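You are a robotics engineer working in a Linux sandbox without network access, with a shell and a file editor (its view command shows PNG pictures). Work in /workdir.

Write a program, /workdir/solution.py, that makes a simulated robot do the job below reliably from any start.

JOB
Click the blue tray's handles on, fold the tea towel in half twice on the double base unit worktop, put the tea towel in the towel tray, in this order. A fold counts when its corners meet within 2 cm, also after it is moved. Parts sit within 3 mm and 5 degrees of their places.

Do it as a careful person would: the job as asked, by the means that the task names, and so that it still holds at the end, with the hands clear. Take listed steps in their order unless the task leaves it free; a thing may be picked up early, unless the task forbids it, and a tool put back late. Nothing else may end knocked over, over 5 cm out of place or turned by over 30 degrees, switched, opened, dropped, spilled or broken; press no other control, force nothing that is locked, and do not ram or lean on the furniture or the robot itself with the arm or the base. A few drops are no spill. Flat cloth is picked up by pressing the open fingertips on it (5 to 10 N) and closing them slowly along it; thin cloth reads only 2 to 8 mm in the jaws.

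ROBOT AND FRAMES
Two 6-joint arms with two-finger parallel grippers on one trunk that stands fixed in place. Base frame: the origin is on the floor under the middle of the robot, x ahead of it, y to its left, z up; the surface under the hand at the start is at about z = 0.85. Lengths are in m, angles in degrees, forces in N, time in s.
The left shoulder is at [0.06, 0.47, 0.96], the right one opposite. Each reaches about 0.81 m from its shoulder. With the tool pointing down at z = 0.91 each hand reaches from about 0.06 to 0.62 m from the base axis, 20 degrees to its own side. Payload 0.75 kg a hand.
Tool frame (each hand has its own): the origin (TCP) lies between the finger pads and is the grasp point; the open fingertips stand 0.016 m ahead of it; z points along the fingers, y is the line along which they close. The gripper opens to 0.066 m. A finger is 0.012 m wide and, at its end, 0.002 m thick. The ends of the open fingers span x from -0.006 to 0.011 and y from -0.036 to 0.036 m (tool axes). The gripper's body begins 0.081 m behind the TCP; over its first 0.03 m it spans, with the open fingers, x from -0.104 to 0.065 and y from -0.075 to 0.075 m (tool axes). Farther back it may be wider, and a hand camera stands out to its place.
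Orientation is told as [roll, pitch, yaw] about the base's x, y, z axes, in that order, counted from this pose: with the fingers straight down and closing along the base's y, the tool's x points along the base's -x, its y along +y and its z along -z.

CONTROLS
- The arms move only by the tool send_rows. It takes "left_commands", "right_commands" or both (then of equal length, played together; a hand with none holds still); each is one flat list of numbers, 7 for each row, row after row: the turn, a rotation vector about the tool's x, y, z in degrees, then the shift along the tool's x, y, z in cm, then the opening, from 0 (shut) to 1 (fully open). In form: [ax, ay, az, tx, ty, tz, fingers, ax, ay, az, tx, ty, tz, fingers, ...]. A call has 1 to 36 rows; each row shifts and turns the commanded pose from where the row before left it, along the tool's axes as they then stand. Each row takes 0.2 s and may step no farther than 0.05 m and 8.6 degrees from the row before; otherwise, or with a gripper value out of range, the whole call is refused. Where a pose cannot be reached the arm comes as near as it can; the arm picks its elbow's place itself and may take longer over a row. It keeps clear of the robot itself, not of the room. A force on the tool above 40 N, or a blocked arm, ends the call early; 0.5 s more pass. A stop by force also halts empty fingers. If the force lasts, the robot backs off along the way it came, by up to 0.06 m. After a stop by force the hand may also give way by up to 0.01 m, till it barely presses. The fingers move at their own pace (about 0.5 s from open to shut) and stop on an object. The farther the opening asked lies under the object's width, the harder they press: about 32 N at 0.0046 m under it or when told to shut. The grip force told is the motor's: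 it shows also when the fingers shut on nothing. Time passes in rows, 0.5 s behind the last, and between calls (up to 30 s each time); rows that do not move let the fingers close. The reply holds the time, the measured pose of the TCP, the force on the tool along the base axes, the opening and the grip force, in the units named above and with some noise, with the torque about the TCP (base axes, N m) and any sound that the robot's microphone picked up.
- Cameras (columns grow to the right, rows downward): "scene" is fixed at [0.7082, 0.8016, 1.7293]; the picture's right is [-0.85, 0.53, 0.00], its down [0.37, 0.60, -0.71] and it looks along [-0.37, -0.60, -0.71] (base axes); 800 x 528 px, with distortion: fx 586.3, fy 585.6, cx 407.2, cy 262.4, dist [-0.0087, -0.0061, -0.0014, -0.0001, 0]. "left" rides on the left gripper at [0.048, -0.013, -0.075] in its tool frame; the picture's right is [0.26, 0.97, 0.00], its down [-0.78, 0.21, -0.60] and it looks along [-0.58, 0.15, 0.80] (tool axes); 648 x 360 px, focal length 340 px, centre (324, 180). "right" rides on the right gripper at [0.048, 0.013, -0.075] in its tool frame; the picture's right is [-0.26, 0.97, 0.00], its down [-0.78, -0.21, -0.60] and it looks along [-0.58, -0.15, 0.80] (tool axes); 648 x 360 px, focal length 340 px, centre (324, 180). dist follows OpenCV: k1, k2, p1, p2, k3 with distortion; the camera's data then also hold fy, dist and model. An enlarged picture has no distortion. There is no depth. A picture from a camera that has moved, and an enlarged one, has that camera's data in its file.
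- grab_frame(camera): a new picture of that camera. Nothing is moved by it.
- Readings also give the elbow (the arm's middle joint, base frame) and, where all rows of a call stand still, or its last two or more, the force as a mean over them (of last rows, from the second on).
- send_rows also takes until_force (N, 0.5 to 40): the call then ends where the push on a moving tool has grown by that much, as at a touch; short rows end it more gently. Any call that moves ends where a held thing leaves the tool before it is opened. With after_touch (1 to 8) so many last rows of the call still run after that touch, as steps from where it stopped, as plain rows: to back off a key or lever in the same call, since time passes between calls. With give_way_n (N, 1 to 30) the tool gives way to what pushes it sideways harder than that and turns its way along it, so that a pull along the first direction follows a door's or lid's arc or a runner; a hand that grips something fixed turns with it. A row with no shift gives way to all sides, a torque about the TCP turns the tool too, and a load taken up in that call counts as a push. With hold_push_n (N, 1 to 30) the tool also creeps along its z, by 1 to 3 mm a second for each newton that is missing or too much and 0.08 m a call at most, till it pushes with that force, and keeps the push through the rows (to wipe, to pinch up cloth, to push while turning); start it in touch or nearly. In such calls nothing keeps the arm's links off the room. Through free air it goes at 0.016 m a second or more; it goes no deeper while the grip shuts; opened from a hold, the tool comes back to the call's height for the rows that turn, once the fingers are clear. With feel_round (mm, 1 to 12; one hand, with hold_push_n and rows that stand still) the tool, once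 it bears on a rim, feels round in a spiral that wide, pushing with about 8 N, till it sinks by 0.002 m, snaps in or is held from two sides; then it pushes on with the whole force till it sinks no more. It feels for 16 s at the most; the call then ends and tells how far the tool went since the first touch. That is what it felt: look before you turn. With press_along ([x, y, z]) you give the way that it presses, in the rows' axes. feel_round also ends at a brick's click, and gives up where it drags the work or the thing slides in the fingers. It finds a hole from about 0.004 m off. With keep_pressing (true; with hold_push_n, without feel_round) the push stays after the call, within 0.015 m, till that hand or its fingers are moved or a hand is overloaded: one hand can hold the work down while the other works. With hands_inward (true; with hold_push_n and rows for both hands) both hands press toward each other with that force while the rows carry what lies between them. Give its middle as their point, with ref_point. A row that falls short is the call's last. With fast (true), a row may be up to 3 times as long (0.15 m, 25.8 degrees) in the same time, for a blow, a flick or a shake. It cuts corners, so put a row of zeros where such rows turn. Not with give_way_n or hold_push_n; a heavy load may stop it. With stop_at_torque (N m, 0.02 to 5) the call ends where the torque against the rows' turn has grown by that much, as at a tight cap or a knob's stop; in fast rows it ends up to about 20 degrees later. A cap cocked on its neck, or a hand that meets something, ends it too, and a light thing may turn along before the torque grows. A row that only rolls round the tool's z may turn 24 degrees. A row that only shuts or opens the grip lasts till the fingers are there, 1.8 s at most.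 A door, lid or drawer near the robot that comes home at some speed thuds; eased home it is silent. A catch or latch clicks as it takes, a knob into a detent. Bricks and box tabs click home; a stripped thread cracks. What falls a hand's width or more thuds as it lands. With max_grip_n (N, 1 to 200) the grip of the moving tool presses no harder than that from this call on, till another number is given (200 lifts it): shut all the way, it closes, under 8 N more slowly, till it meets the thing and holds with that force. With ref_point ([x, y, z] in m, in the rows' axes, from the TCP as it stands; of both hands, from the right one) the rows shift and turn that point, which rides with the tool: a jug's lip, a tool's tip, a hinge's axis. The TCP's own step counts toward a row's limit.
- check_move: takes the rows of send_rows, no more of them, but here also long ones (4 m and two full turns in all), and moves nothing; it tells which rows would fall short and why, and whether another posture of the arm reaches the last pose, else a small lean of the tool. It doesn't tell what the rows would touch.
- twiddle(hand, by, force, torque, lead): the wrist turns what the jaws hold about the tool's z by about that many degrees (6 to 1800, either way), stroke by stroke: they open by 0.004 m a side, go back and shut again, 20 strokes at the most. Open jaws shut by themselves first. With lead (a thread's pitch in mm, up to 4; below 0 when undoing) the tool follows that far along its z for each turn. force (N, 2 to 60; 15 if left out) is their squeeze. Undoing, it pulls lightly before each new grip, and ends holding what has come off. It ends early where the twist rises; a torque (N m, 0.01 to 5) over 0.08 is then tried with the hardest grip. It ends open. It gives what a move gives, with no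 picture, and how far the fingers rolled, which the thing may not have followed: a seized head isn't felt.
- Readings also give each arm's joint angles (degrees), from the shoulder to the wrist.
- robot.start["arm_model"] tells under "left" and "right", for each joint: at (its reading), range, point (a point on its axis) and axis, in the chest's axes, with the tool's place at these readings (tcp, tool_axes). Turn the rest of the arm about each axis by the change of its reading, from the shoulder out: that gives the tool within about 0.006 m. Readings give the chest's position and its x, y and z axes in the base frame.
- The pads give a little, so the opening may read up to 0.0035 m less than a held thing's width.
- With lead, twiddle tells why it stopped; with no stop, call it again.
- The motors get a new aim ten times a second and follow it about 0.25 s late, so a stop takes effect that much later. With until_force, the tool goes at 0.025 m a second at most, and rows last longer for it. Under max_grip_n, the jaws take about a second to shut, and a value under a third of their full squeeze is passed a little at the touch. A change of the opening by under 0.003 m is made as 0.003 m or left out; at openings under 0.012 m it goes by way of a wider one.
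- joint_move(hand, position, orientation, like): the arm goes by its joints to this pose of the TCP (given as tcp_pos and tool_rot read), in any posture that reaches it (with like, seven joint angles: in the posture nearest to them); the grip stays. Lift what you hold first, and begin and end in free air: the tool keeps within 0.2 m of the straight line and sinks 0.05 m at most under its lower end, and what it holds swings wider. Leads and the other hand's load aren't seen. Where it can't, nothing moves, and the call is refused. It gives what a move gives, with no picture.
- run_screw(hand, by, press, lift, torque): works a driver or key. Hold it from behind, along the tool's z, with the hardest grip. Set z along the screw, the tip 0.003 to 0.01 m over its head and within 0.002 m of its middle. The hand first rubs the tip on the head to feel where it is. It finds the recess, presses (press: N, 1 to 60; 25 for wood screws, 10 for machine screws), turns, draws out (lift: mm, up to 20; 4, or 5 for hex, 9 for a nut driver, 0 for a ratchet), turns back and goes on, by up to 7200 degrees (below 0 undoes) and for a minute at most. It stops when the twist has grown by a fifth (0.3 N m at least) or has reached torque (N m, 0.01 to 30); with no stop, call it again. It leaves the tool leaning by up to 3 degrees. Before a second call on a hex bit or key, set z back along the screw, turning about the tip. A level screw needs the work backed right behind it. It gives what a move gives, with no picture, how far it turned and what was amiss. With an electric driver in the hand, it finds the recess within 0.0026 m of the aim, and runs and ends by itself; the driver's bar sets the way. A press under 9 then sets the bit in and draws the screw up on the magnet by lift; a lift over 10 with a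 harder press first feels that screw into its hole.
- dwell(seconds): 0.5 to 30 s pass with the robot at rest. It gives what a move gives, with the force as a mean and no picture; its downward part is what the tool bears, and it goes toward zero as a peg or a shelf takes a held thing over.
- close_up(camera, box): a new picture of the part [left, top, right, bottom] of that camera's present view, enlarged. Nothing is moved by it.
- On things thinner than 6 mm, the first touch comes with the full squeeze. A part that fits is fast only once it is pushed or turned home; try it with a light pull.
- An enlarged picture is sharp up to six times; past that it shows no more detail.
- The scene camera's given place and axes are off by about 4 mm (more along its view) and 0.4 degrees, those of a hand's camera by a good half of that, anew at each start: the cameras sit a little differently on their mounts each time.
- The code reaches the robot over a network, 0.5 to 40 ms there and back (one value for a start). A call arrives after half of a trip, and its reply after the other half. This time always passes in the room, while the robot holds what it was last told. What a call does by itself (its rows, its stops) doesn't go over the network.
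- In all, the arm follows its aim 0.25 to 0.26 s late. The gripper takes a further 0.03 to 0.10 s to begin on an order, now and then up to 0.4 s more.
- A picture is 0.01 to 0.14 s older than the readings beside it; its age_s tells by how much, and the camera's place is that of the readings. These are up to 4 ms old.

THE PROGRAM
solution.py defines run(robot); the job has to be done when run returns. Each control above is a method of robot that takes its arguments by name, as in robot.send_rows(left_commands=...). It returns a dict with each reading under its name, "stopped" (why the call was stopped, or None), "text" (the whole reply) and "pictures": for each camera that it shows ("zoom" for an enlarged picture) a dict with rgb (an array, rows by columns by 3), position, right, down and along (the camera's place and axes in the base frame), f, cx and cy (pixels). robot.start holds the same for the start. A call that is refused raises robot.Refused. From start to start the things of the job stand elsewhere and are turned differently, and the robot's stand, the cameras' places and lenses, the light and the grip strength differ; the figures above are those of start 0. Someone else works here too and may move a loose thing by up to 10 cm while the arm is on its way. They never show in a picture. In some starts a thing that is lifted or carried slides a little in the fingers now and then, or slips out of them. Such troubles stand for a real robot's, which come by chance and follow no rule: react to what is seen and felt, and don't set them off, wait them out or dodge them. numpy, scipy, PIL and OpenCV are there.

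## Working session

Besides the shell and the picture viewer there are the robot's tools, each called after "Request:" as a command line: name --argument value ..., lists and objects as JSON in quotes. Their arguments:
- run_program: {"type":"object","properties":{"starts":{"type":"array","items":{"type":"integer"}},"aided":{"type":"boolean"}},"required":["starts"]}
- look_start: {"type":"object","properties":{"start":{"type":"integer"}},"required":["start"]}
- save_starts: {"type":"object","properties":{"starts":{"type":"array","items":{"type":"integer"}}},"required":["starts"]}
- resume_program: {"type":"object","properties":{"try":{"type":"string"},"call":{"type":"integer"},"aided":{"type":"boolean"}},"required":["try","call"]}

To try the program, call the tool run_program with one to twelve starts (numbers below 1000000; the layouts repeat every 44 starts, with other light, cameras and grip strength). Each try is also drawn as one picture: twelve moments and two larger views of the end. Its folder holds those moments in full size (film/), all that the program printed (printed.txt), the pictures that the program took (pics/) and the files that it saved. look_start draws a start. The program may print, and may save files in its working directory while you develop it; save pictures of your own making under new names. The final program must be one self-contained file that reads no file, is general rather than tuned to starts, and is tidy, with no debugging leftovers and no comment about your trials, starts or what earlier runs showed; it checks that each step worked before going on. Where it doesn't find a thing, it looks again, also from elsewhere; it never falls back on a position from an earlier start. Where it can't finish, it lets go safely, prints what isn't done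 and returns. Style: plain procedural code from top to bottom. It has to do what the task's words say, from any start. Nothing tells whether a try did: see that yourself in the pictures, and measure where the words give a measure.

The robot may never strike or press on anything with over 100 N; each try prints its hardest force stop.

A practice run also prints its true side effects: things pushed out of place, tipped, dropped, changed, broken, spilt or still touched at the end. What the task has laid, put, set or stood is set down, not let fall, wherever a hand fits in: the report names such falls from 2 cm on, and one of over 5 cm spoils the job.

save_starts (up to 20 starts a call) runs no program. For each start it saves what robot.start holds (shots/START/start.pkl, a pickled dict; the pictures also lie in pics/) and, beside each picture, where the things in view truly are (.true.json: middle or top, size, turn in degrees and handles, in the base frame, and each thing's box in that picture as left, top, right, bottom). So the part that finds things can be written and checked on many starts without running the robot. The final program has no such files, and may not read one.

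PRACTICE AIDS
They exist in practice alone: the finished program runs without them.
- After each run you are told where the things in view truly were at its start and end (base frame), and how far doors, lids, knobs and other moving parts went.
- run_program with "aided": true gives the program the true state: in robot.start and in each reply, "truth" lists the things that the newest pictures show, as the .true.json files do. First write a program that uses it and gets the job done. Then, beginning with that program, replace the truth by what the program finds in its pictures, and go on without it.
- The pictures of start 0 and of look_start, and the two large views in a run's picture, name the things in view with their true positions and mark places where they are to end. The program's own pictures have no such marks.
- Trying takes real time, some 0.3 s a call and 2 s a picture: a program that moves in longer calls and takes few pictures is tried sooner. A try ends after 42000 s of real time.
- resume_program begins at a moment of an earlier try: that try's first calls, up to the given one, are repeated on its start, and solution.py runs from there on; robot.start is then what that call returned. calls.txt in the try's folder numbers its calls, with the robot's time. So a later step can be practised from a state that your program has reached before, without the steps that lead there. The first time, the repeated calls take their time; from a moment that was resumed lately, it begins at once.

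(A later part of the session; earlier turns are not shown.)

```bash
cd /workdir; cat mk.sh mkfinal.sh; wc -l src/*; cat src/c_fold.py
```

```text
#!/bin/bash
cd /workdir; cat src/a_arm.py src/b_see.py src/bb_find.py src/c_fold.py $(ls src/[d-x]_*.py 2>/dev/null) src/z_dev.py ${1:-src/y_run.py} > solution.py
#!/bin/bash
cd /workdir; cat src/a_arm.py src/b_see.py src/bb_find.py src/c_fold.py src/d_cloth.py src/y_run.py | grep -v '#DEV' > ${1:-solution.py}
  266 src/a_arm.py
  227 src/b_see.py
  257 src/bb_find.py
  257 src/c_fold.py
  366 src/d_cloth.py
   69 src/y_run.py
   57 src/z_dev.py
 1499 total


# ---------------------------------------------------------------- calibration

# How the cloth is taken at the worktop's edge: each hand's tilt, the roll, the lower fingertip's way (ahead of and above the edge),
# and that fingertip's place and the roll at which the jaws shut. The folded towel is gripped bent up as far as it will be when it
# is laid down, since its layers shift on one another with the bend.
FIRST = {'left': -15, 'right': 10}, 42, [(-0.037, 0.012), (-0.035, -0.018), (-0.026, -0.028), (-0.01, -0.028), (-0.005, -0.007)], (-0.002, 0.01, 42)
SECOND = {'left': 34, 'right': 33}, 38, [(-0.033, 0.012), (-0.031, -0.018), (-0.02, -0.024), (-0.009, -0.024), (-0.004, -0.008)], (-0.002, 0.01, 38)
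THIRD = {'right': 7}, 44, [(-0.046, 0.012), (-0.044, -0.018), (-0.028, -0.031), (-0.011, -0.031), (-0.007, -0.006), (-0.002, 0.01)], [0.002, 0.013, 12]
NEAREST = 0.212


def side_on(hand, tilt, roll, yaw=0):
    """Tool axes with the jaws along the heading yaw, the fingers tilted inward and rolled forward."""
    return turn(UP, yaw) @ turn(Y, -roll) @ lean(-90 * SIDE[hand], tilt)


def calibrate(robot, towel):
    """Learn the arms' flaws from how the hand cameras see the flat towel. Tells whether they saw enough."""
    def over(x, y, z, tilts, roll):
        return {hand: (*reaching(hand, flat(towel[0]) + [x, y * SIDE[hand], z], side_on(hand, tilts[hand], roll)), 1.) for hand in HANDS}

    first, second = FIRST[0], {hand: 25 for hand in HANDS}
    start = {hand: (*reaching(hand, flat(towel[0]) + [-0.12, 0.13 * SIDE[hand], 0.14], lean(-40 * SIDE[hand], 0)), 1.) for hand in HANDS}
    tour = [[start], [over(-0.13, 0.145, 0.09, first, 0)], [over(-0.17, 0.145, 0.13, first, 45), over(-0.17, 0.145, 0.065, first, 45)],
            [over(-0.17, 0.1, 0.065, second, 45)], [over(-0.14, 0.11, 0.16, second, 45), over(0, 0.145, 0.14, first, 0)],
            [over(0.07, 0.145, 0.06, first, 0)], [over(0.07, 0.085, 0.05, second, 0)]]
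    looks, good = {hand: [] for hand in HANDS}, []
    flaws.update({hand: np.zeros(len(DOUBT)) for hand in HANDS})
    for legs in tour:
        move(robot, *legs)
        for hand in HANDS:
            looks[hand].append((hand_view(robot, hand)[0], reading(hand), forward(hand, joints(hand))[1]))
    weight = 1 / np.r_[[0.0015] * 3, np.radians([0.6] * 3)]
    for hand in HANDS:
        mount[hand] = finger_mount(hand, [picture for picture, _, _ in looks[hand]])
        for spread in ([0.012, 0.012, 0.007, 0.05, 0.05, 0.05], [0.004, 0.004, 0.003, 0.02, 0.02, 0.02]):
            A, b = [np.diag(1 / DOUBT)], [np.zeros(len(DOUBT))]
            for picture, read, J in looks[hand]:
                guess = twisted(read, effects(read, J) @ flaws[hand])
                camera, share = match_stripes(picture, within(guess, mount[hand]), towel, guess[0], everywhere, np.array(spread))
                seen = twist(read, within(camera, inverse(mount[hand])))
                if share > 0.65:
                    A.append(effects(read, J) * weight[:, None])
                    b.append(seen * weight)
                    if spread[0] > 0.01:
                        flaws[hand] = np.linalg.lstsq(np.vstack(A), np.concatenate(b), rcond=None)[0]
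            flaws[hand] = np.linalg.lstsq(np.vstack(A), np.concatenate(b), rcond=None)[0]
        wanted[hand] = pose(hand)
        good.append(len(A) - 1)
    log('cal', good)  #DEV
    return min(good) >= 4


def feel_edge(robot, y):
    """The x of the worktop's near edge, found by touching it with the right fingertips, or None."""
    def leg(x, z):
        return {'right': (*at_tip([x, y, TOP + z], side_on('right', 10, 38)), 0.)}

    move(robot, leg(NEAREST, 0.12), leg(NEAREST, 0.02))
    move(robot, leg(NEAREST, -0.01), leg(NEAREST + 0.008, -0.01), step=0.015)
    edge = None
    for x in np.arange(NEAREST + 0.02, 0.4, 0.012):
        move(robot, leg(x, -0.01), touching=True)
        if x - tip('right')[0] > 0.007:
            edge = tip('right')[0] + 0.0015
            break
    back = tip('right')[0] - 0.02
    move(robot, leg(back, -0.01), leg(back, 0.1), step=0.025)
    return edge


def get_bearings(robot):
    """Find the towel, calibrate the arms by it and feel for the worktop's edge. Gives the towel and the edge's x, or two Nones."""
    towel = np.array([0.45, 0.05, TOP + PLY]), np.eye(3)
    for _ in range(3):
        towel = find_layer(robot, towel, MIDDLE, everywhere, 0.28)[0]
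        if towel is None:
            break
        if 'truth' in state: DEV['offset'] = (towel[0] - true_layer(true_corners() - DEV.get('offset', 0))[0]) * [1, 1, 0]; log('offset', mm(DEV['offset']))  #DEV
        TAG[0] = 'cal'  #DEV
        edge = feel_edge(robot, towel[0][1] - 0.1) if calibrate(robot, towel) else None
        if 'truth' in state and edge: log('EDGE', mm(edge - truth('double base unit worktop')[0]['top'][0] + 0.35 - DEV['offset'][0]))  #DEV
        park(robot)
        TAG[0] = 'flat'  #DEV
        if edge is not None and still_there(robot, towel, MIDDLE, everywhere):
            return towel, edge
    return None, None


# ---------------------------------------------------------------- the tray's handles

def along(frame):
    """The heading of the tool that has its jaws across a handle or a tongue."""
    return wrap(heading(frame[1][:, 1]) - 30, 180) + 30


def aligned(frame, R):
    """The frame, turned end for end if that brings it nearer to these axes."""
    return frame[0], frame[1] if frame[1][:, 1] @ R[:, 1] > 0 else frame[1] @ turn(UP, 180)


def holds_handle():
    return opening['right'] < 0.1 and 0.016 < width('right') < 0.023


def in_hand(view, held, shift):
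    """The held handle's pose on the tool, as the view shows it where it can."""
    spread = np.r_[shift / 2, shift, shift, 8 * shift, 4 * shift, 4 * shift]
    handle, share = fit_outline(view, HANDLE, within(pose('right'), held), spread, 0.012 * UP)
    log('   held', round(share, 2), mm(relative(pose('right'), handle)[0] - held[0]), Rot.from_matrix(relative(pose('right'), handle)[1] @ held[1].T).as_rotvec(degrees=True).round(1))  #DEV
    return relative(pose('right'), handle) if share > 0.3 else held


def holding_at(place, axes, held):
    """The tool's pose that puts the held handle at the place, lined up with the axes."""
    return within(aligned((place, axes), pose('right')[1] @ held[1]), inverse(held))


def leave_handle(robot):
    here = pose('right')
    move(robot, {'right': here}, touching=True)
    jaws(robot, ['right'], 0.04)
    move(robot, {'right': (here[0] + 0.06 * UP, here[1])}, step=0.02)


def pick_handle(robot, handle):
    """Take the handle by the long sides of its block. Gives its pose on the tool and where it stood, or two Nones."""
    def leg(back, z, gap):
        return {'right': (*at_tip(handle[0] - back * way(along(handle)) + z * UP, lean(along(handle), 0)), gap / JAW)}

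    move(robot, leg(0.03, 0.14, JAW), leg(0.03, 0.075, JAW))
    TAG[0] = 'handle'; before = handle  #DEV
    handle, share = fit_outline(hand_view(robot, 'right'), HANDLE, handle, spread_of(0.008, 4, 0.002, 1))
    log('HANDLE', round(share, 2), 'vs scene', mm(handle[0] - before[0]), 'yaw %.1f' % wrap(along(handle) - along(before), 180))  #DEV
    if share < 0.6:
        return None, None
    move(robot, leg(0, 0.06, 0.042), leg(0, 0.03, 0.042), step=0.02)
    move(robot, leg(0, 0.007, 0.042), step=0.012)
    jaws(robot, ['right'], 0, 5, max_grip_n=200)
    show('gripped', ['right'])  #DEV
    place, axes = relative(pose('right'), handle)
    held = place * [1, 0, 1], aligned((place, DOWN @ turn(UP, 90)), axes)[1]
    if holds_handle():
        move(robot, shifted(['right'], 0.012 * UP), step=0.012)
    if not holds_handle():
        leave_handle(robot)
        return None, None
    TAG[0] = 'held'  #DEV
    return in_hand(hand_view(robot, 'right'), held, 0.003), handle


def set_on_tongue(robot, held, tray, outward):
    """Carry the held handle to the tongue that lies in this direction and set it on. Gives the seat and the handle's pose on the tool, or two Nones."""
    def seat():
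        return max(seats(tray), key=lambda seat: seat[0] @ outward)

    def leg(inward, back, z, force=0):
        place = seat()[0] + inward * unit(tray[0] - seat()[0]) - back * way(along(seat())) + z * UP
        return {'right': pressed('right', holding_at(place, seat()[1], held), -force * UP)}

    def height():
        return relative(seat(), within(pose('right'), held))[0][2]

    def look(shift):
        view = hand_view(robot, 'right')
        seen, share = fit_outline(view, TRAY, tray, spread_of(shift, 300 * shift, shift / 3, 100 * shift), relative(tray, seat())[0])
        log('TONGUE', round(share, 2), mm(relative(seat(), max(seats(seen), key=lambda seat: seat[0] @ outward))[0]), Rot.from_matrix(seen[1] @ tray[1].T).as_rotvec(degrees=True).round(1))  #DEV
        return seen, share, in_hand(view, held, 0.0015)

    move(robot, shifted(['right'], 0.03 * UP), step=0.02)
    for nudge in (0, 0, 0.002, -0.002):
        move(robot, leg(0.04, 0.03, 0.018), step=0.02)
        TAG[0] = 'tongue'  #DEV
        seen, share, held = look(0.005)
        if not holds_handle():
            break
        if share < 0.2:
            tray = tray_in(robot, tray)[0] or tray
            continue
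        tray = seen
        move(robot, leg(0, 0, 0.026), leg(0, 0, 0.016), step=0.015)
        TAG[0] = 'over'  #DEV
        tray, _, held = look(0.0015)
        move(robot, leg(nudge, 0, 0.024), leg(nudge, 0, 0.0145), step=0.012)
        move(robot, leg(nudge, 0, 0.005, 2), leg(0, 0, 0.002, 4), step=0.005, touching=True)
        log('   seat', np.round(1000 * relative(seat(), within(pose('right'), held))[0], 1), np.round(state['right_contact_force']).tolist())  #DEV
        if holds_handle() and height() < 0.007:
            move(robot, leg(0, 0, 0, 10), step=0.005, touching=True)
            log('   borne %.1f' % (1000 * height()))  #DEV
            if height() > -0.0045 or 'snap' in ' '.join(heard):
                return seat(), held
        move(robot, leg(0, 0, 0.024), step=0.012)
    return None, None


def press_home(robot, seat, held):
    """Press the held handle down till it snaps; if it doesn't, let it right itself and press on its block. Tells whether it snapped."""
    def snapped(goal, forces):
        for force in forces:
            move(robot, {'right': pressed('right', goal, -force * UP)}, step=0.005, touching=True)
            jaws(robot, ['right'], opening['right'] * JAW, 1)
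            log('   press', force, np.round(1000 * relative(seat, (tip('right'), np.eye(3)))[0], 1), np.round(state['right_contact_force']).tolist())  #DEV
            if 'snap' in ' '.join(heard):
                return True
        return False

    done = snapped(holding_at(*seat, held), (10, 18, 26, 33))
    if not done:
        R = lean(along(seat), 0)
        move(robot, {'right': pose('right')}, touching=True)
        jaws(robot, ['right'], 0.03)
        move(robot, {'right': at_tip(seat[0] + 0.026 * UP, R)}, step=0.012)
        jaws(robot, ['right'], 0.013)
        done = snapped(at_tip(seat[0] + 0.016 * UP, R), (8, 16, 25, 33))
    leave_handle(robot)
    return done


def find_handle(robot, last):
    """A handle that stands loose in the tray and the tray, or two Nones."""
    tray, view = find_tray(robot, last)
    handle = tray and loose_handle(view, tray)
    if tray and not handle:
        tray, view = tray_in(robot, tray, view_from_above(robot, 'right', tray[0]))
        handle = tray and loose_handle(view, tray)
    log('TRAY', tray and (mm(tray[0]), round(heading(tray[1][:, 0]), 1)), handle and mm(handle[0]), [(t['centre'], t['yaw'], t['tilt']) for t in truth('towel tray') + truth('tray handle')])  #DEV
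    return (handle, tray) if handle else (None, None)


def fit_handles(robot):
    """Click each handle onto a tongue of the tray. Gives the number that snapped on."""
    filled, snaps, tray = [], 0, None
    for _ in range(6):
        TAG[0] = 'tray'  #DEV
        handle, tray = find_handle(robot, tray)
        if handle is None:
            break
        free = [unit(seat[0] - tray[0]) for seat in seats(tray)]
        outward = max(free, key=lambda v: -v @ filled[0] if filled else v @ (handle[0] - tray[0]))
        held, stood = pick_handle(robot, handle)
        if held:
            heard.clear()
            seat, now_held = set_on_tongue(robot, held, (tray[0] + (stood[0] - handle[0]) * [1, 1, 0], tray[1]), outward)
            if seat:
                snaps += press_home(robot, seat, now_held)
                filled.append(outward)
            else:
                if holds_handle():
                    move(robot, *[{'right': holding_at(stood[0] + z * UP, stood[1], held)} for z in (0.055, 0.01, 0)], step=0.015)
                leave_handle(robot)
        park(robot)
        if len(filled) == 2:
            break
    log('SNAPS', snaps, dev_tray(robot, tray) if tray else '')  #DEV
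    return snaps
```

```bash
cd /workdir; cat src/d_cloth.py src/z_dev.py
```

```text
# ---------------------------------------------------------------- handling the cloth

def slide(robot, layer, shown, spots, goal):
    """Press a fingertip of each hand on its spot of the layer and slide the cloth, kept taut, till the layer lies at the goal.

    Tells whether the layer still lay there to be slid."""
    spin = wrap(heading(goal[1][:, 0]) - heading(layer[1][:, 0]))
    pivot = np.mean(list(spots.values()), 0)
    start, end = flat(on(layer, pivot)), flat(on(goal, pivot))

    def place(spot, s):
        arm = turn(UP, spin * s) @ (flat(on(layer, spot)) - start)
        return start + (end - start) * [s, s * s, 0] + arm + unit(arm) * 0.004 * min(1, 5 * s) * abs(spin) / 90

    def leg(s, z, force=0):
        poses = {}
        for hand, spot in spots.items():
            point = place(spot, s)
            out = unit(point - SHOULDER[hand])
            axes = turn(np.cross(out, UP), 12) @ lean((-20 if hand == 'left' else 115) + spin * s / 4, 0)
            push = force * (0.4 * unit(point - place(spot, s - 0.05)) - UP if s else -UP)
            poses[hand] = (*pressed(hand, reaching(hand, point + z * UP, axes), push), 0.)
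        return poses

    move(robot, leg(0, 0.12), leg(0, 0.025))
    if not still_there(robot, layer, pivot, shown):
        return False
    move(robot, leg(0, 0.003, 5), step=0.012, touching=True)
    missed = {hand: flat(tip(hand)) - place(spot, 0) for hand, spot in spots.items()}
    count = 3 + int(max(np.linalg.norm(place(spot, 1) - place(spot, 0)) for spot in spots.values()) / 0.015)
    move(robot, *[leg(s, 0.003, 5) for s in np.linspace(0, 1, count)[1:]], touching=True)
    finish_slide(robot, {hand: place(spot, 1) + turn(UP, spin) @ missed[hand] for hand, spot in spots.items()})
    return True


def finish_slide(robot, ends):
    """Bring the pressing fingertips the rest of the way to these points and lift them off."""
    for _ in range(2):
        short = {hand: end - flat(tip(hand)) for hand, end in ends.items()}
        if max(np.linalg.norm(v) for v in short.values()) > 0.003:
            move(robot, {hand: (wanted[hand][0] + short[hand], wanted[hand][1]) for hand in ends}, touching=True)
    here = {hand: pose(hand) for hand in ends}
    move(robot, here, *[{hand: reaching(hand, tip(hand) + z * UP, here[hand][1]) for hand in ends} for z in (0.01, 0.04)], step=0.015)


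def holds_cloth(hands):
    return all(0.0006 < width(hand) < 0.011 for hand in hands)


def take(robot, layer, spots, shown, edge, style):
    """Scoop up the cloth where these spots of the layer overhang the worktop's edge.

    Gives the layer as each hand saw it, or None, with the hands drawn back, if one didn't get it."""
    tilts, roll, path, (ahead, above, last_roll) = style
    ends = {hand: layer for hand in spots}

    def leg(x, z, gap=JAW, wide=0., roll=roll):
        poses = {}
        for hand, spot in spots.items():
            lower = [edge + x - 0.006 * np.sin(np.radians(abs(tilts[hand]))), on(ends[hand], spot)[1] + wide * SIDE[hand], TOP + z]
            poses[hand] = (*reaching(hand, lower + turn(Y, -roll) @ X * gap / 2, side_on(hand, tilts[hand], roll)), gap / JAW)
        return poses

    move(robot, leg(path[0][0], 0.13, wide=0.02), leg(*path[0]))
    shares = []
    for hand, spot in spots.items():
        ends[hand], share = locate(hand_view(robot, hand), layer, spot, lambda at: around(spot, 0.13)(at) & shown(at), 0.006, 3, 0.003)
        log('LOOK', TAG[0], hand, round(share, 2), 'vs scene', mm(on(ends[hand], spot) - on(layer, spot)))  #DEV
        shares.append(share)
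    if min(shares) > 0.6:
        move(robot, leg(*path[1]), step=0.02)
        move(robot, *[leg(*point) for point in path[2:4]], step=0.02)
        show('under', spots)  #DEV
        move(robot, *[leg(*point) for point in path[4:]], leg(ahead, above, roll=last_roll), step=0.008)
        show('lifted', spots)  #DEV
        gaps = [JAW, 0.058, 0.05, 0.042, 0.034, 0.026, 0.02, 0.02]
        play(robot, {hand: [(*leg(ahead, above, gap, roll=last_roll)[hand][:2], before / JAW) for before, gap in zip(gaps, gaps[1:])] for hand in spots})
        jaws(robot, spots, 0, 5, max_grip_n=25)
        show('shut', spots)  #DEV
        wanted.update({hand: (pose(hand)[0], wanted[hand][1]) for hand in spots})
        if holds_cloth(spots):
            return ends
        jaws(robot, spots, 0.02)
    move(robot, leg(path[0][0], 0.01, 0.02), leg(path[0][0], 0.1, 0.02), step=0.015)
    return None


def mirror(a, b):
    """The reflection that lays a on b."""
    n = unit(b - a)
    return n * (n @ (a + b)), np.eye(3) - 2 * np.outer(n, n)


def carry_over(robot, starts, goals, style, yaw):
    """Take the held edge over the rest of the cloth and wait a little short of its goal. Tells whether it is still held."""
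    tilts, roll = style[:2]

    def leg(s, z, roll):
        return {hand: reaching(hand, flat(starts[hand] + s * (goals[hand] - starts[hand])) + z * length * UP, side_on(hand, tilts[hand], roll, yaw * s)) for hand in starts}

    length = np.mean([np.linalg.norm(flat(goals[hand]) - flat(starts[hand])) for hand in starts])
    path = [(0.04, 0.11, roll), (0.2, 0.27, roll), (0.3, 0.35, roll), (0.4, 0.42, 26), (0.5, 0.46, 10), (0.65, 0.43, 0), (0.82, 0.27, 0)]
    move(robot, *[leg(*point) for point in path], leg(1 - 0.021 / length, 0.04 / length, 0), step=0.022)
    return holds_cloth(starts)


def lay_down(robot, goals, style, yaw, floor):
    """Set the held edge down and let go of it."""
    def leg(x, z, gap):
        return {hand: (*reaching(hand, flat(goal) + (x + gap / 2) * way(yaw) + (floor + z) * UP, side_on(hand, style[0][hand], 0, yaw)), gap / JAW) for hand, goal in goals.items()}

    move(robot, leg(-0.008, 0.022, 0), step=0.01)
    move(robot, leg(0, 0.008, 0), step=0.006)
    DEV['rel'] = {hand: tip(hand) for hand in goals}; DEV['down'] = look_truth(robot, 'down')  #DEV
    jaws(robot, goals, 0.014, 4)
    move(robot, leg(0.02, 0.043, 0.014), step=0.008)
    move(robot, shifted(goals, 0.03 * UP))


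def off_goal(layer, goal, spots):
    """How far these spots of the layer lie from their goal, toward or away from the worktop's edge."""
    return np.abs((on(layer, spots) - on(goal, spots))[..., 0]).max()


def clear_of(tray):
    return max(part[:, 1].max() for part in placed(TRAY, tray))


# ---------------------------------------------------------------- the first fold

# The reflection of the cut that brings both near corners as close to the far ones as its skew allows.
FIRST_CREASE = mirror(-way(-1.2), way(-1.2))
# Each hand lets go a little off its goal: the tab beyond the fingers falls forward, and the lower layer gives a little.
FIRST_LEAD = {'left': np.array([-0.007, -0.0005, 0]), 'right': np.array([-0.0039, -0.0022, 0])}
MEET = 0.02
NEAR, FAR = {'left': NEAR_LEFT, 'right': NEAR_RIGHT}, {'left': FAR_LEFT, 'right': FAR_RIGHT}


def take_near_edge(robot, towel, tray, edge):
    """Slide the flat towel till it overhangs the worktop and take its near corners.

    Gives the towel, the scene's view of it and the towel as each hand saw it, or three Nones."""
    for attempt in range(7):
        TAG[0] = 'flat'  #DEV
        towel, view = find_layer(robot, towel, MIDDLE, everywhere, 0.28)
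        if towel is None:
            break
        y = max(towel[0][1] - (0 if attempt else 0.02), clear_of(tray) + 0.215)
        goal = np.array([edge - 0.017 + 0.15, y, TOP + PLY]), np.eye(3)
        log('SLID', mm(edge - on(towel, CORNERS[:2])[:, 0]), 'true', mm(edge - true_corners()[:2, 0]), 'z', mm(true_corners()[:2, 2] - TOP))  #DEV
        if off_goal(towel, goal, CORNERS[:2]) < 0.005 + 0.0005 * attempt and y - towel[0][1] < 0.015:
            TAG[0] = 'take1'  #DEV
            ends = take(robot, towel, {hand: NEAR[hand] - [0, 0.015 * SIDE[hand]] for hand in HANDS}, everywhere, edge, FIRST)
            if ends:
                return towel, view, ends
        elif slide(robot, towel, everywhere, {'left': NEAR_LEFT + [0.055, -0.07], 'right': NEAR_RIGHT + [0.055, 0.06]}, goal):
            towel = goal
        park(robot)
    return None, None, None


def fold_once(robot, towel, view, ends):
    """Lay the held near corners on the far ones. Gives the upper layer, or None."""
    c0 = true_corners()  #DEV
    move(robot, shifted(HANDS, -0.022 * X), step=0.008)
    before = locate(view, towel, MIDDLE, far_part, 0.002, 0.5)[0]
    TAG[0] = 'drawn1'  #DEV
    drawn_back, share = locate(scene_view(robot, towel[0], 0.28), (before[0] - 0.012 * X, before[1]), MIDDLE, far_part, 0.005, 1)
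    towel = within(drawn_back, relative(before, towel))
    grips = {hand: spot_of(within(drawn_back, relative(before, ends[hand])), tip(hand)) - [0.003, 0] for hand in HANDS}
    c = true_corners()  #DEV
    for i, hand in enumerate(HANDS): log('TAB1', hand, round(share, 2), 'taut', mm(NEAR[hand] - grips[hand]), 'true (tool)', mm((c[i] - tip(hand)) @ pose(hand)[1]), 'drawn', mm(on(drawn_back, FAR[hand]) - on(before, FAR[hand]))[:2], mm(c[3 - i] - c0[3 - i])[:2])  #DEV
    top = within(towel, FIRST_CREASE)
    yaw = heading(-top[1] @ towel[1].T @ X)
    goals = {hand: on(top, grips[hand]) + FIRST_LEAD[hand] for hand in HANDS}
    if not carry_over(robot, {hand: tip(hand) for hand in HANDS}, goals, FIRST, yaw):
        return None
    c1 = look_truth(robot, 'hover1')  #DEV
    lay_down(robot, goals, FIRST, yaw, PLY)
    park(robot)
    c2 = look_truth(robot, 'fold1')  #DEV
    for i, hand in enumerate(HANDS):  #DEV
        log('RES1', hand, 'miss', mm(c2[i] - c2[3 - i]), 'aimed', mm(on(top, NEAR[hand]) - on(towel, FAR[hand]))[:2], 'tip-low', mm(DEV['rel'][hand] - DEV['down'][3 - i]), 'tab', mm(DEV['down'][i] - DEV['rel'][hand]), 'hand', mm(DEV['rel'][hand] - goals[hand])[:2], 'low moved', mm(c1[3 - i] - c[3 - i])[:2], mm(DEV['down'][3 - i] - c1[3 - i])[:2], mm(c2[3 - i] - DEV['down'][3 - i])[:2])  #DEV
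    return top[0] + PLY * UP, top[1]


def lower_layer(view, top):
    """The strip's lower layer, as the view shows it where it sticks out beside the upper one; or None."""
    hem = cloth(np.linspace(1, 0, 40), 0)

    def exposed(spots):
        above = spot_of(top, on(low, spots))
        return (above[:, 0] < np.interp(above[:, 1], hem[:, 1], hem[:, 0]) - 0.003) & (spots[:, 0] > 0.09)

    low = within((top[0] - PLY * UP, top[1]), FIRST_CREASE)
    for shift in (0.004, 0.002):
        low, share = locate(view, low, np.array([0.13, 0]), exposed, shift, 200 * shift)
    return low if share > 0.7 else None


def check_strip(robot, top):
    """The strip's upper layer, or None, and whether its corners lie on the lower ones."""
    TAG[0] = 'strip'  #DEV
    top, view = find_layer(robot, top, STRIP_MIDDLE, near_half, 0.24)
    low = top and lower_layer(view, top)
    if low: log('STRIP', [mm(on(top, NEAR[hand]) - on(low, FAR[hand]))[:2] for hand in HANDS])  #DEV
    return top, bool(low) and all(np.linalg.norm(on(top, NEAR[hand]) - on(low, FAR[hand])) < MEET for hand in HANDS)


# ---------------------------------------------------------------- the second fold

CREASE_END = cloth(1, 0.48)
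PACKET_MIDDLE, PACKET_FOCUS, PACKET_CORNER = np.array([[0.075, -0.095], [0.1, -0.14], [0.146, -0.185]])
# The usual way from the right fingertips to the held corners; it changes less in the grip than the view before it tells.
TAB = np.array([-0.0183, -0.017, 0])


def take_strip_end(robot, top, edge):
    """Turn the strip to point away from the robot, with its right end over the worktop's edge, and take that end.

    Gives the strip's far end, the spot of it that lies over the lower corner, the way from the right fingertips to the middle of the
    held corners and how far the right hand's view differs from the scene camera's; or None."""
    axes = turn(UP, 92 - heading(top[1][:, :2] @ (CREASE_END - NEAR_RIGHT))) @ top[1]
    goal = np.array([edge - 0.012, max(-0.045, on(top, NEAR_RIGHT)[1] + 0.075), top[0][2]]) - axes[:, :2] @ NEAR_RIGHT, axes
    for attempt in range(6):
        slid = slide(robot, top, near_half, {'left': np.array([-0.06, 0.1]), 'right': np.array([-0.08, -0.115])}, goal)
        park(robot)
        TAG[0] = 'turned'  #DEV
        top, view = find_layer(robot, goal if slid else top, STRIP_MIDDLE, near_half, 0.24)
        if top is None:
            break
        near_end = locate(view, top, np.array([-0.075, -0.17]), right_end, 0.005, 3)[0]
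        c = true_corners(); log('TURNED', 'off', mm(on(near_end, [NEAR_RIGHT, CREASE_END]) - on(goal, [NEAR_RIGHT, CREASE_END])), 'true over', mm(edge - c[1:3, 0]), 'z', mm(c[1:3, 2] - TOP), 'pairs', mm(c[0] - c[3]), mm(c[1] - c[2]))  #DEV
        if off_goal(near_end, goal, [NEAR_RIGHT, CREASE_END]) < 0.0035 + 0.0005 * attempt:
            TAG[0] = 'take2'  #DEV
            ends = take(robot, near_end, {'left': CREASE_END - [0.027, 0], 'right': NEAR_RIGHT + [0.012, 0]}, near_half, edge, SECOND)
            if ends:
                far_end = locate(view, top, NEAR_LEFT, left_end, 0.008, 5)[0]
                low = lower_layer(view, top) or within(top, FIRST_CREASE)
                pair = (NEAR_RIGHT + spot_of(near_end, on(low, FAR_RIGHT))) / 2
                return far_end, spot_of(far_end, on(low, FAR_LEFT)), on(ends['right'], pair) - tip('right'), on(ends['right'], pair) - on(near_end, pair)
            park(robot)
        else:
            top = near_end
    return None


def fold_again(robot, end, under, tab, drift):
    """Lay the strip's held end on its far end. Gives the top layer, or None."""
    before = on(end, NEAR_LEFT)  #DEV
    back = (NEAREST - tip('right')[0]) * X
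    move(robot, shifted(HANDS, back + 0.005 * UP), step=0.015)
    starts = {hand: tip(hand) for hand in HANDS}
    TAG[0] = 'far2'  #DEV
    end = end[0] + back + 0.008 * X, end[1]
    end, share = locate(scene_view(robot, on(end, NEAR_LEFT + [0.04, -0.04]), 0.14), end, NEAR_LEFT, left_end, 0.015, 5)
    c = true_corners(); log('TAB2', round(share, 2), 'plain', mm(tab), 'far end lag', mm(on(end, NEAR_LEFT) - before - back), 'free length %.0f' % (1000 * np.linalg.norm(flat(on(end, NEAR_LEFT)) - flat(tip('right')))), 'true (tool)', mm((c[1:3] - tip('right')) @ pose('right')[1]), 'far vs truth', mm(on(end, NEAR_LEFT) - c[0])[:2], 'under', mm(on(end, under) - c[3])[:2], 'drift', mm(drift))  #DEV
    pair, target = flat(starts['right'] + TAB + (tab - TAB) * [0.4, 0.6, 0] + 0.006 * X), on(end, (NEAR_LEFT + under) / 2)
    crease = mirror(pair, flat(target + drift * [0.5, 1, 0] + 0.002 * Y))
    yaw = heading(-crease[1] @ X)
    goals = {hand: crease[0] + crease[1] @ starts[hand] + 0.0005 * X for hand in HANDS}
    if not carry_over(robot, starts, goals, SECOND, yaw):
        return None
    c1 = look_truth(robot, 'hover2')  #DEV
    lay_down(robot, goals, SECOND, yaw, 0.005)
    park(robot)
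    c2 = look_truth(robot, 'fold2'); d = DEV['down']; low = [0, 3]  #DEV
    log('RES2', spread(c2), 'miss', mm(c2[1:3].mean(0) - c2[low].mean(0)), 'tip-low', mm(DEV['rel']['right'] - d[low].mean(0)), 'tab', mm(d[1:3] - DEV['rel']['right']), 'hand', mm(DEV['rel']['right'] - goals['right'])[:2], 'low moved', *[mm((q - p)[low, :2].mean(0)) for p, q in ((c, c1), (c1, d), (d, c2))], 'yaw %.1f' % yaw)  #DEV
    axes = crease[1] @ end[1] @ FIRST_CREASE[1]
    return np.r_[target[:2] - axes[:2, :2] @ PACKET_CORNER, TOP + 4 * PLY], axes


def check_packet(robot, packet):
    """The folded towel's top layer, or None, and whether its corner lies on the lower ones."""
    TAG[0] = 'folded'  #DEV
    seen = find_layer(robot, packet, PACKET_FOCUS, top_quarter, 0.17)[0]
    if seen: log('PACKET', mm(on(seen, FAR_RIGHT) - on(packet, PACKET_CORNER)), round(wrap(heading(seen[1][:, 0]) - heading(packet[1][:, 0])), 1))  #DEV
    return seen, bool(seen) and np.linalg.norm(on(seen, FAR_RIGHT) - on(packet, PACKET_CORNER)) < MEET


# ---------------------------------------------------------------- taking the towel to the tray

def swivel(robot, packet, goal):
    """Press the left hand's open fingertips on the folded towel, draw it near, turn it round and slide it to the goal.

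    Tells whether the towel still lay there to be slid."""
    spin = wrap(heading(goal[1][:, 0]) - heading(packet[1][:, 0]))
    start, end = flat(on(packet, PACKET_MIDDLE)), flat(on(goal, PACKET_MIDDLE))
    pivot = end + 0.035 * X if abs(spin) > 30 else start
    first = heading(start - SHOULDER['left'])
    path = [np.r_[start, first], np.r_[pivot, heading(pivot - SHOULDER['left'])], np.r_[pivot, first + spin], np.r_[end, first + spin]]

    def leg(place, z, force=0, toward=np.zeros(3)):
        return {'left': (*pressed('left', reaching('left', place[:3] + z * UP, lean(place[3], 0)), force * (0.4 * toward - UP)), 1.)}

    move(robot, leg(path[0], 0.12), leg(path[0], 0.03))
    if not still_there(robot, packet, PACKET_MIDDLE, top_quarter):
        return False
    move(robot, leg(path[0], 0.007, 6), step=0.012, touching=True)
    missed = flat(tip('left')) - start
    legs = []
    for a, b in zip(path, path[1:]):
        length = np.linalg.norm((b - a)[:3])
        places = np.linspace(a, b, 2 + int(max(length / 0.015, abs(b - a)[3] / 6)))[1:]
        legs += [leg(place, 0.007, 6, (b - a)[:3] / max(length, 0.01)) for place in places]
    move(robot, *legs, touching=True)
    finish_slide(robot, {'left': end + turn(UP, spin) @ missed})
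    return True


def take_packet(robot, packet, tray, edge):
    """Turn the folded towel till its four corners overhang the worktop, and take it by them. Gives where it lay, or None."""
    axes = turn(UP, 180 - heading(packet[1][:, :2] @ PACKET_CORNER)) @ packet[1]
    goal = np.array([edge - 0.026, max(0.07, clear_of(tray) + 0.15), packet[0][2]]) - axes[:, :2] @ PACKET_CORNER, axes
    for attempt in range(7):
        TAG[0] = 'packet'  #DEV
        packet = find_layer(robot, packet, PACKET_FOCUS, top_quarter, 0.17)[0]
        if packet is None:
            break
        log('BROUGHT', mm(on(packet, PACKET_CORNER) - on(goal, PACKET_CORNER))[:2], round(wrap(heading(packet[1][:, 0]) - heading(goal[1][:, 0]))), spread(true_corners()), 'vs truth', mm(on(packet, FAR_RIGHT) - true_corners()[2]), 'over', mm(edge - true_corners()[:, 0]))  #DEV
        if off_goal(packet, goal, PACKET_CORNER) < 0.003 + 0.0005 * attempt and angle(packet[1].T @ goal[1], np.eye(3)) < 15:
            TAG[0] = 'take3'  #DEV
            if take(robot, packet, {'right': PACKET_CORNER}, top_quarter, edge, THIRD):
                look_truth(robot, 'held3'); log('HELD3', spread(true_corners()), mm((true_corners() - tip('right')) @ pose('right')[1]))  #DEV
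                return packet
        elif swivel(robot, packet, goal):
            packet = goal
        park(robot)
    return None


def lay_in_tray(robot, tray):
    """Lower the hanging towel into the tray, drawing it back over the floor so that it lies flat. Tells whether it is seen there."""
    tilt, length, roll = THIRD[0]['right'], 0.208, 20

    def leg(back, z, roll, gap=0):
        yaw = wrap(heading(tray[1][:, 0]) + 45, 180) - 84
        point = tray[0] + (0.126 - back - gap / 2) * way(yaw) + 0.005 * way(yaw + 90) + (FLOOR + z) * UP
        return {'right': (*reaching('right', point, side_on('right', 2, roll, yaw)), gap / JAW)}

    lifts = (0.02, 0.05, THIRD[3][2]), (0.09, 0.15, 10), (0.13, length + 0.1, 0)
    move(robot, *[{'right': reaching('right', tip('right') + [x, 0, z], side_on('right', tilt, r))} for x, z, r in lifts], step=0.025)
    look_truth(robot, 'hanging', tip('right') - 0.1 * UP); log('HANG', spread(true_corners()), 'tabs', mm((true_corners() - tip('right')) @ pose('right')[1][:, 2]), 'w %.4f' % width('right'))  #DEV
    for _ in range(3):
        if not holds_cloth(['right']):
            return False
        move(robot, leg(0.015, length + 0.1, 0), step=0.025)
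        TAG[0] = 'tray3'  #DEV
        before, tray = tray, tray_in(robot, tray)[0] or tray
        log('   tray moved', mm(tray[0] - before[0]))  #DEV
        if np.linalg.norm(tray[0] - before[0]) < 0.006:
            break
    move(robot, leg(0.008, length + 0.006, 0), step=0.015)
    move(robot, leg(0.04, length - 0.025, 0), leg(length / 2 + 0.02, length / 2 + 0.005, roll / 2), step=0.012)
    move(robot, leg(length - 0.016, 0.035, roll), leg(length - 0.003, 0.016, roll), step=0.012)
    look_truth(robot, 'laid', tray[0]); log('LAID', spread(true_corners()), mm(true_corners().mean(0) - tip('right')))  #DEV
    jaws(robot, ['right'], 0.018, 4)
    move(robot, leg(length + 0.008, 0.05, roll, 0.018), leg(length + 0.015, 0.11, roll, 0.018), step=0.012)
    park(robot)
    TAG[0] = 'end'  #DEV
    view = scene_view(robot, tray[0], 0.2)
    floor = drawn(view, placed([block([-0.06, 0.06], [-0.05, 0.05], [0.02])], tray), tray[0], 0.2) > 0
    c = true_corners(); log('END', spread(c), mm(relative(tray, (c.mean(0), np.eye(3)))[0]), 'pale %.2f' % blue_or_grey(view, tray[0], 0.2)[floor].mean())  #DEV
    return blue_or_grey(view, tray[0], 0.2)[floor].mean() < -0.3


# ---- dev helpers
import os, re, pickle
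LOGF, KEPT, TAG, DEV, P = [], [], ['start'], {}, {}
def log(*a):
    if not LOGF: LOGF.append(open('log.txt', 'w'))
    np.set_printoptions(precision=4, suppress=True, linewidth=200)
    print('%.1f' % state.get('time', 0), *a, file=LOGF[0], flush=True)
def extra(): return ' | '.join(l for l in state['text'].split('\n') if not l.startswith(('left_', 'right_', 'left joints', 'right joints', 'chest', 'time')))
def mm(x): return np.round(np.asarray(x) * 1000).astype(int).tolist()
def show(tag, hands=HANDS):
    log('  ', tag, *['%s err %s F %s w %.4f' % (h[0], mm(tip(h) - wanted[h][0] - wanted[h][1] @ TIP), np.round(state[h + '_contact_force']).astype(int).tolist(), width(h)) for h in hands], extra())
def variant(): return int(re.search(r'start(\d+)', os.getcwd()).group(1)) // 44
def truth(name): return [t for t in state.get('truth', []) if t['name'] == name]
def keep(tag, r, cam):
    pic = r['pictures'][cam]
    cv2.imwrite('k%03d_%s_%s.png' % (len(KEPT), tag, cam[0]), np.asarray(pic['rgb'])[..., ::-1])
    camera = eye(pic) if cam == 'zoom' else within(pose(cam), mount[cam])
    KEPT.append(dict(tag=tag, cam=cam, camera=camera, pic={k: v for k, v in pic.items() if k != 'rgb'}, truth=r.get('truth'), flaws=dict(flaws), mount=dict(mount), offset=DEV.get('offset'), state={k: v for k, v in state.items() if k not in ('pictures', 'truth', 'arm_model', 'text')}))
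    pickle.dump((state['arm_model'], KEPT), open('kept.pkl', 'wb'))
    if r.get('truth'): state['truth'] = r['truth'] + [t for t in state.get('truth', []) if t['name'] not in {u['name'] for u in r['truth']}]
def true_corners():
    t = truth('tea towel')
    return np.array(t[0]['own_corners']) + DEV.get('offset', 0) if t else np.zeros((4, 3))
def look_truth(robot, tag, at=None):
    if 'truth' not in state: return np.zeros((4, 3))
    TAG[0] = tag; scene_view(robot, true_corners().mean(0) if at is None else under_view(robot, at), 0.26 if at is None else 0.22)
    return true_corners()
def dev_draw(pic, camera, layer, shown, share):
    im = np.array(pic['rgb'][..., ::-1])
    for st in STRIPES + [(0, 1, 0, 1)]:
        b = border(*st); W = on(layer, b); ok = shown(b)
        for p, u, k in zip(W, project(pic, W, camera), ok):
            if (p - camera[0]) @ camera[1][:, 2] > 0.02 and np.abs(u).max() < 3000: cv2.circle(im, (int(round(u[0])), int(round(u[1]))), 1, (0, 0, 255) if k else (0, 200, 255), -1)
    cv2.putText(im, '%.2f' % share, (5, im.shape[0] - 8), 0, 0.7, (0, 255, 0), 2)
    cv2.imwrite('f%03d_%s.jpg' % (len(KEPT) - 1, TAG[0]), im)
def dev_outline(view, shape, frame, marks, share):
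    im = np.array(view[0]['rgb'][..., ::-1])
    for u in marks: cv2.circle(im, (int(round(u[0])), int(round(u[1]))), 1, (0, 255, 0), -1)
    for u in project(view[0], placed([outline(shape, frame, view[1][0], 0.002)[0]], frame)[0], view[1]):
        if np.abs(u).max() < 3000: cv2.circle(im, (int(round(u[0])), int(round(u[1]))), 1, (0, 0, 255), -1)
    cv2.putText(im, '%.2f' % share, (5, im.shape[0] - 8), 0, 0.7, (0, 255, 0), 2)
    DEV['n'] = DEV.get('n', 0) + 1; DEV['im'] = im
    if KEPT: cv2.imwrite('o%03d_%s_%d.jpg' % (len(KEPT) - 1, TAG[0], DEV['n']), im)
def spread(c): return 'max %.0f %s' % (1000 * np.linalg.norm(c[:, None] - c, axis=2).max(), str(mm(c - c.mean(0))).replace(', ', ','))
def true_layer(c):
    m = c[:, :2].mean(0); H = CORNERS.T @ (c[:, :2] - m)
    return np.r_[m, TOP + PLY], turn(UP, np.degrees(np.arctan2(H[0, 1] - H[1, 0], H[0, 0] + H[1, 1])))
def under_view(robot, at): return np.r_[shadow(at[None], eye(robot.start['pictures']['scene'])[0])[0], TOP]
def dev_tray(robot, tray):
    if 'truth' not in state: return ''
    scene_view(robot, tray[0], 0.2)
    return [(mm(t['centre'][2] - TOP), t['tilt']) for t in truth('towel tray') + truth('tray handle')]
def dev_params():
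    THIRD[3][:] = [(0.0, 0.012, 29), (-0.001, 0.011, 36)][variant() % 2]
    log('start', THIRD[3])
```

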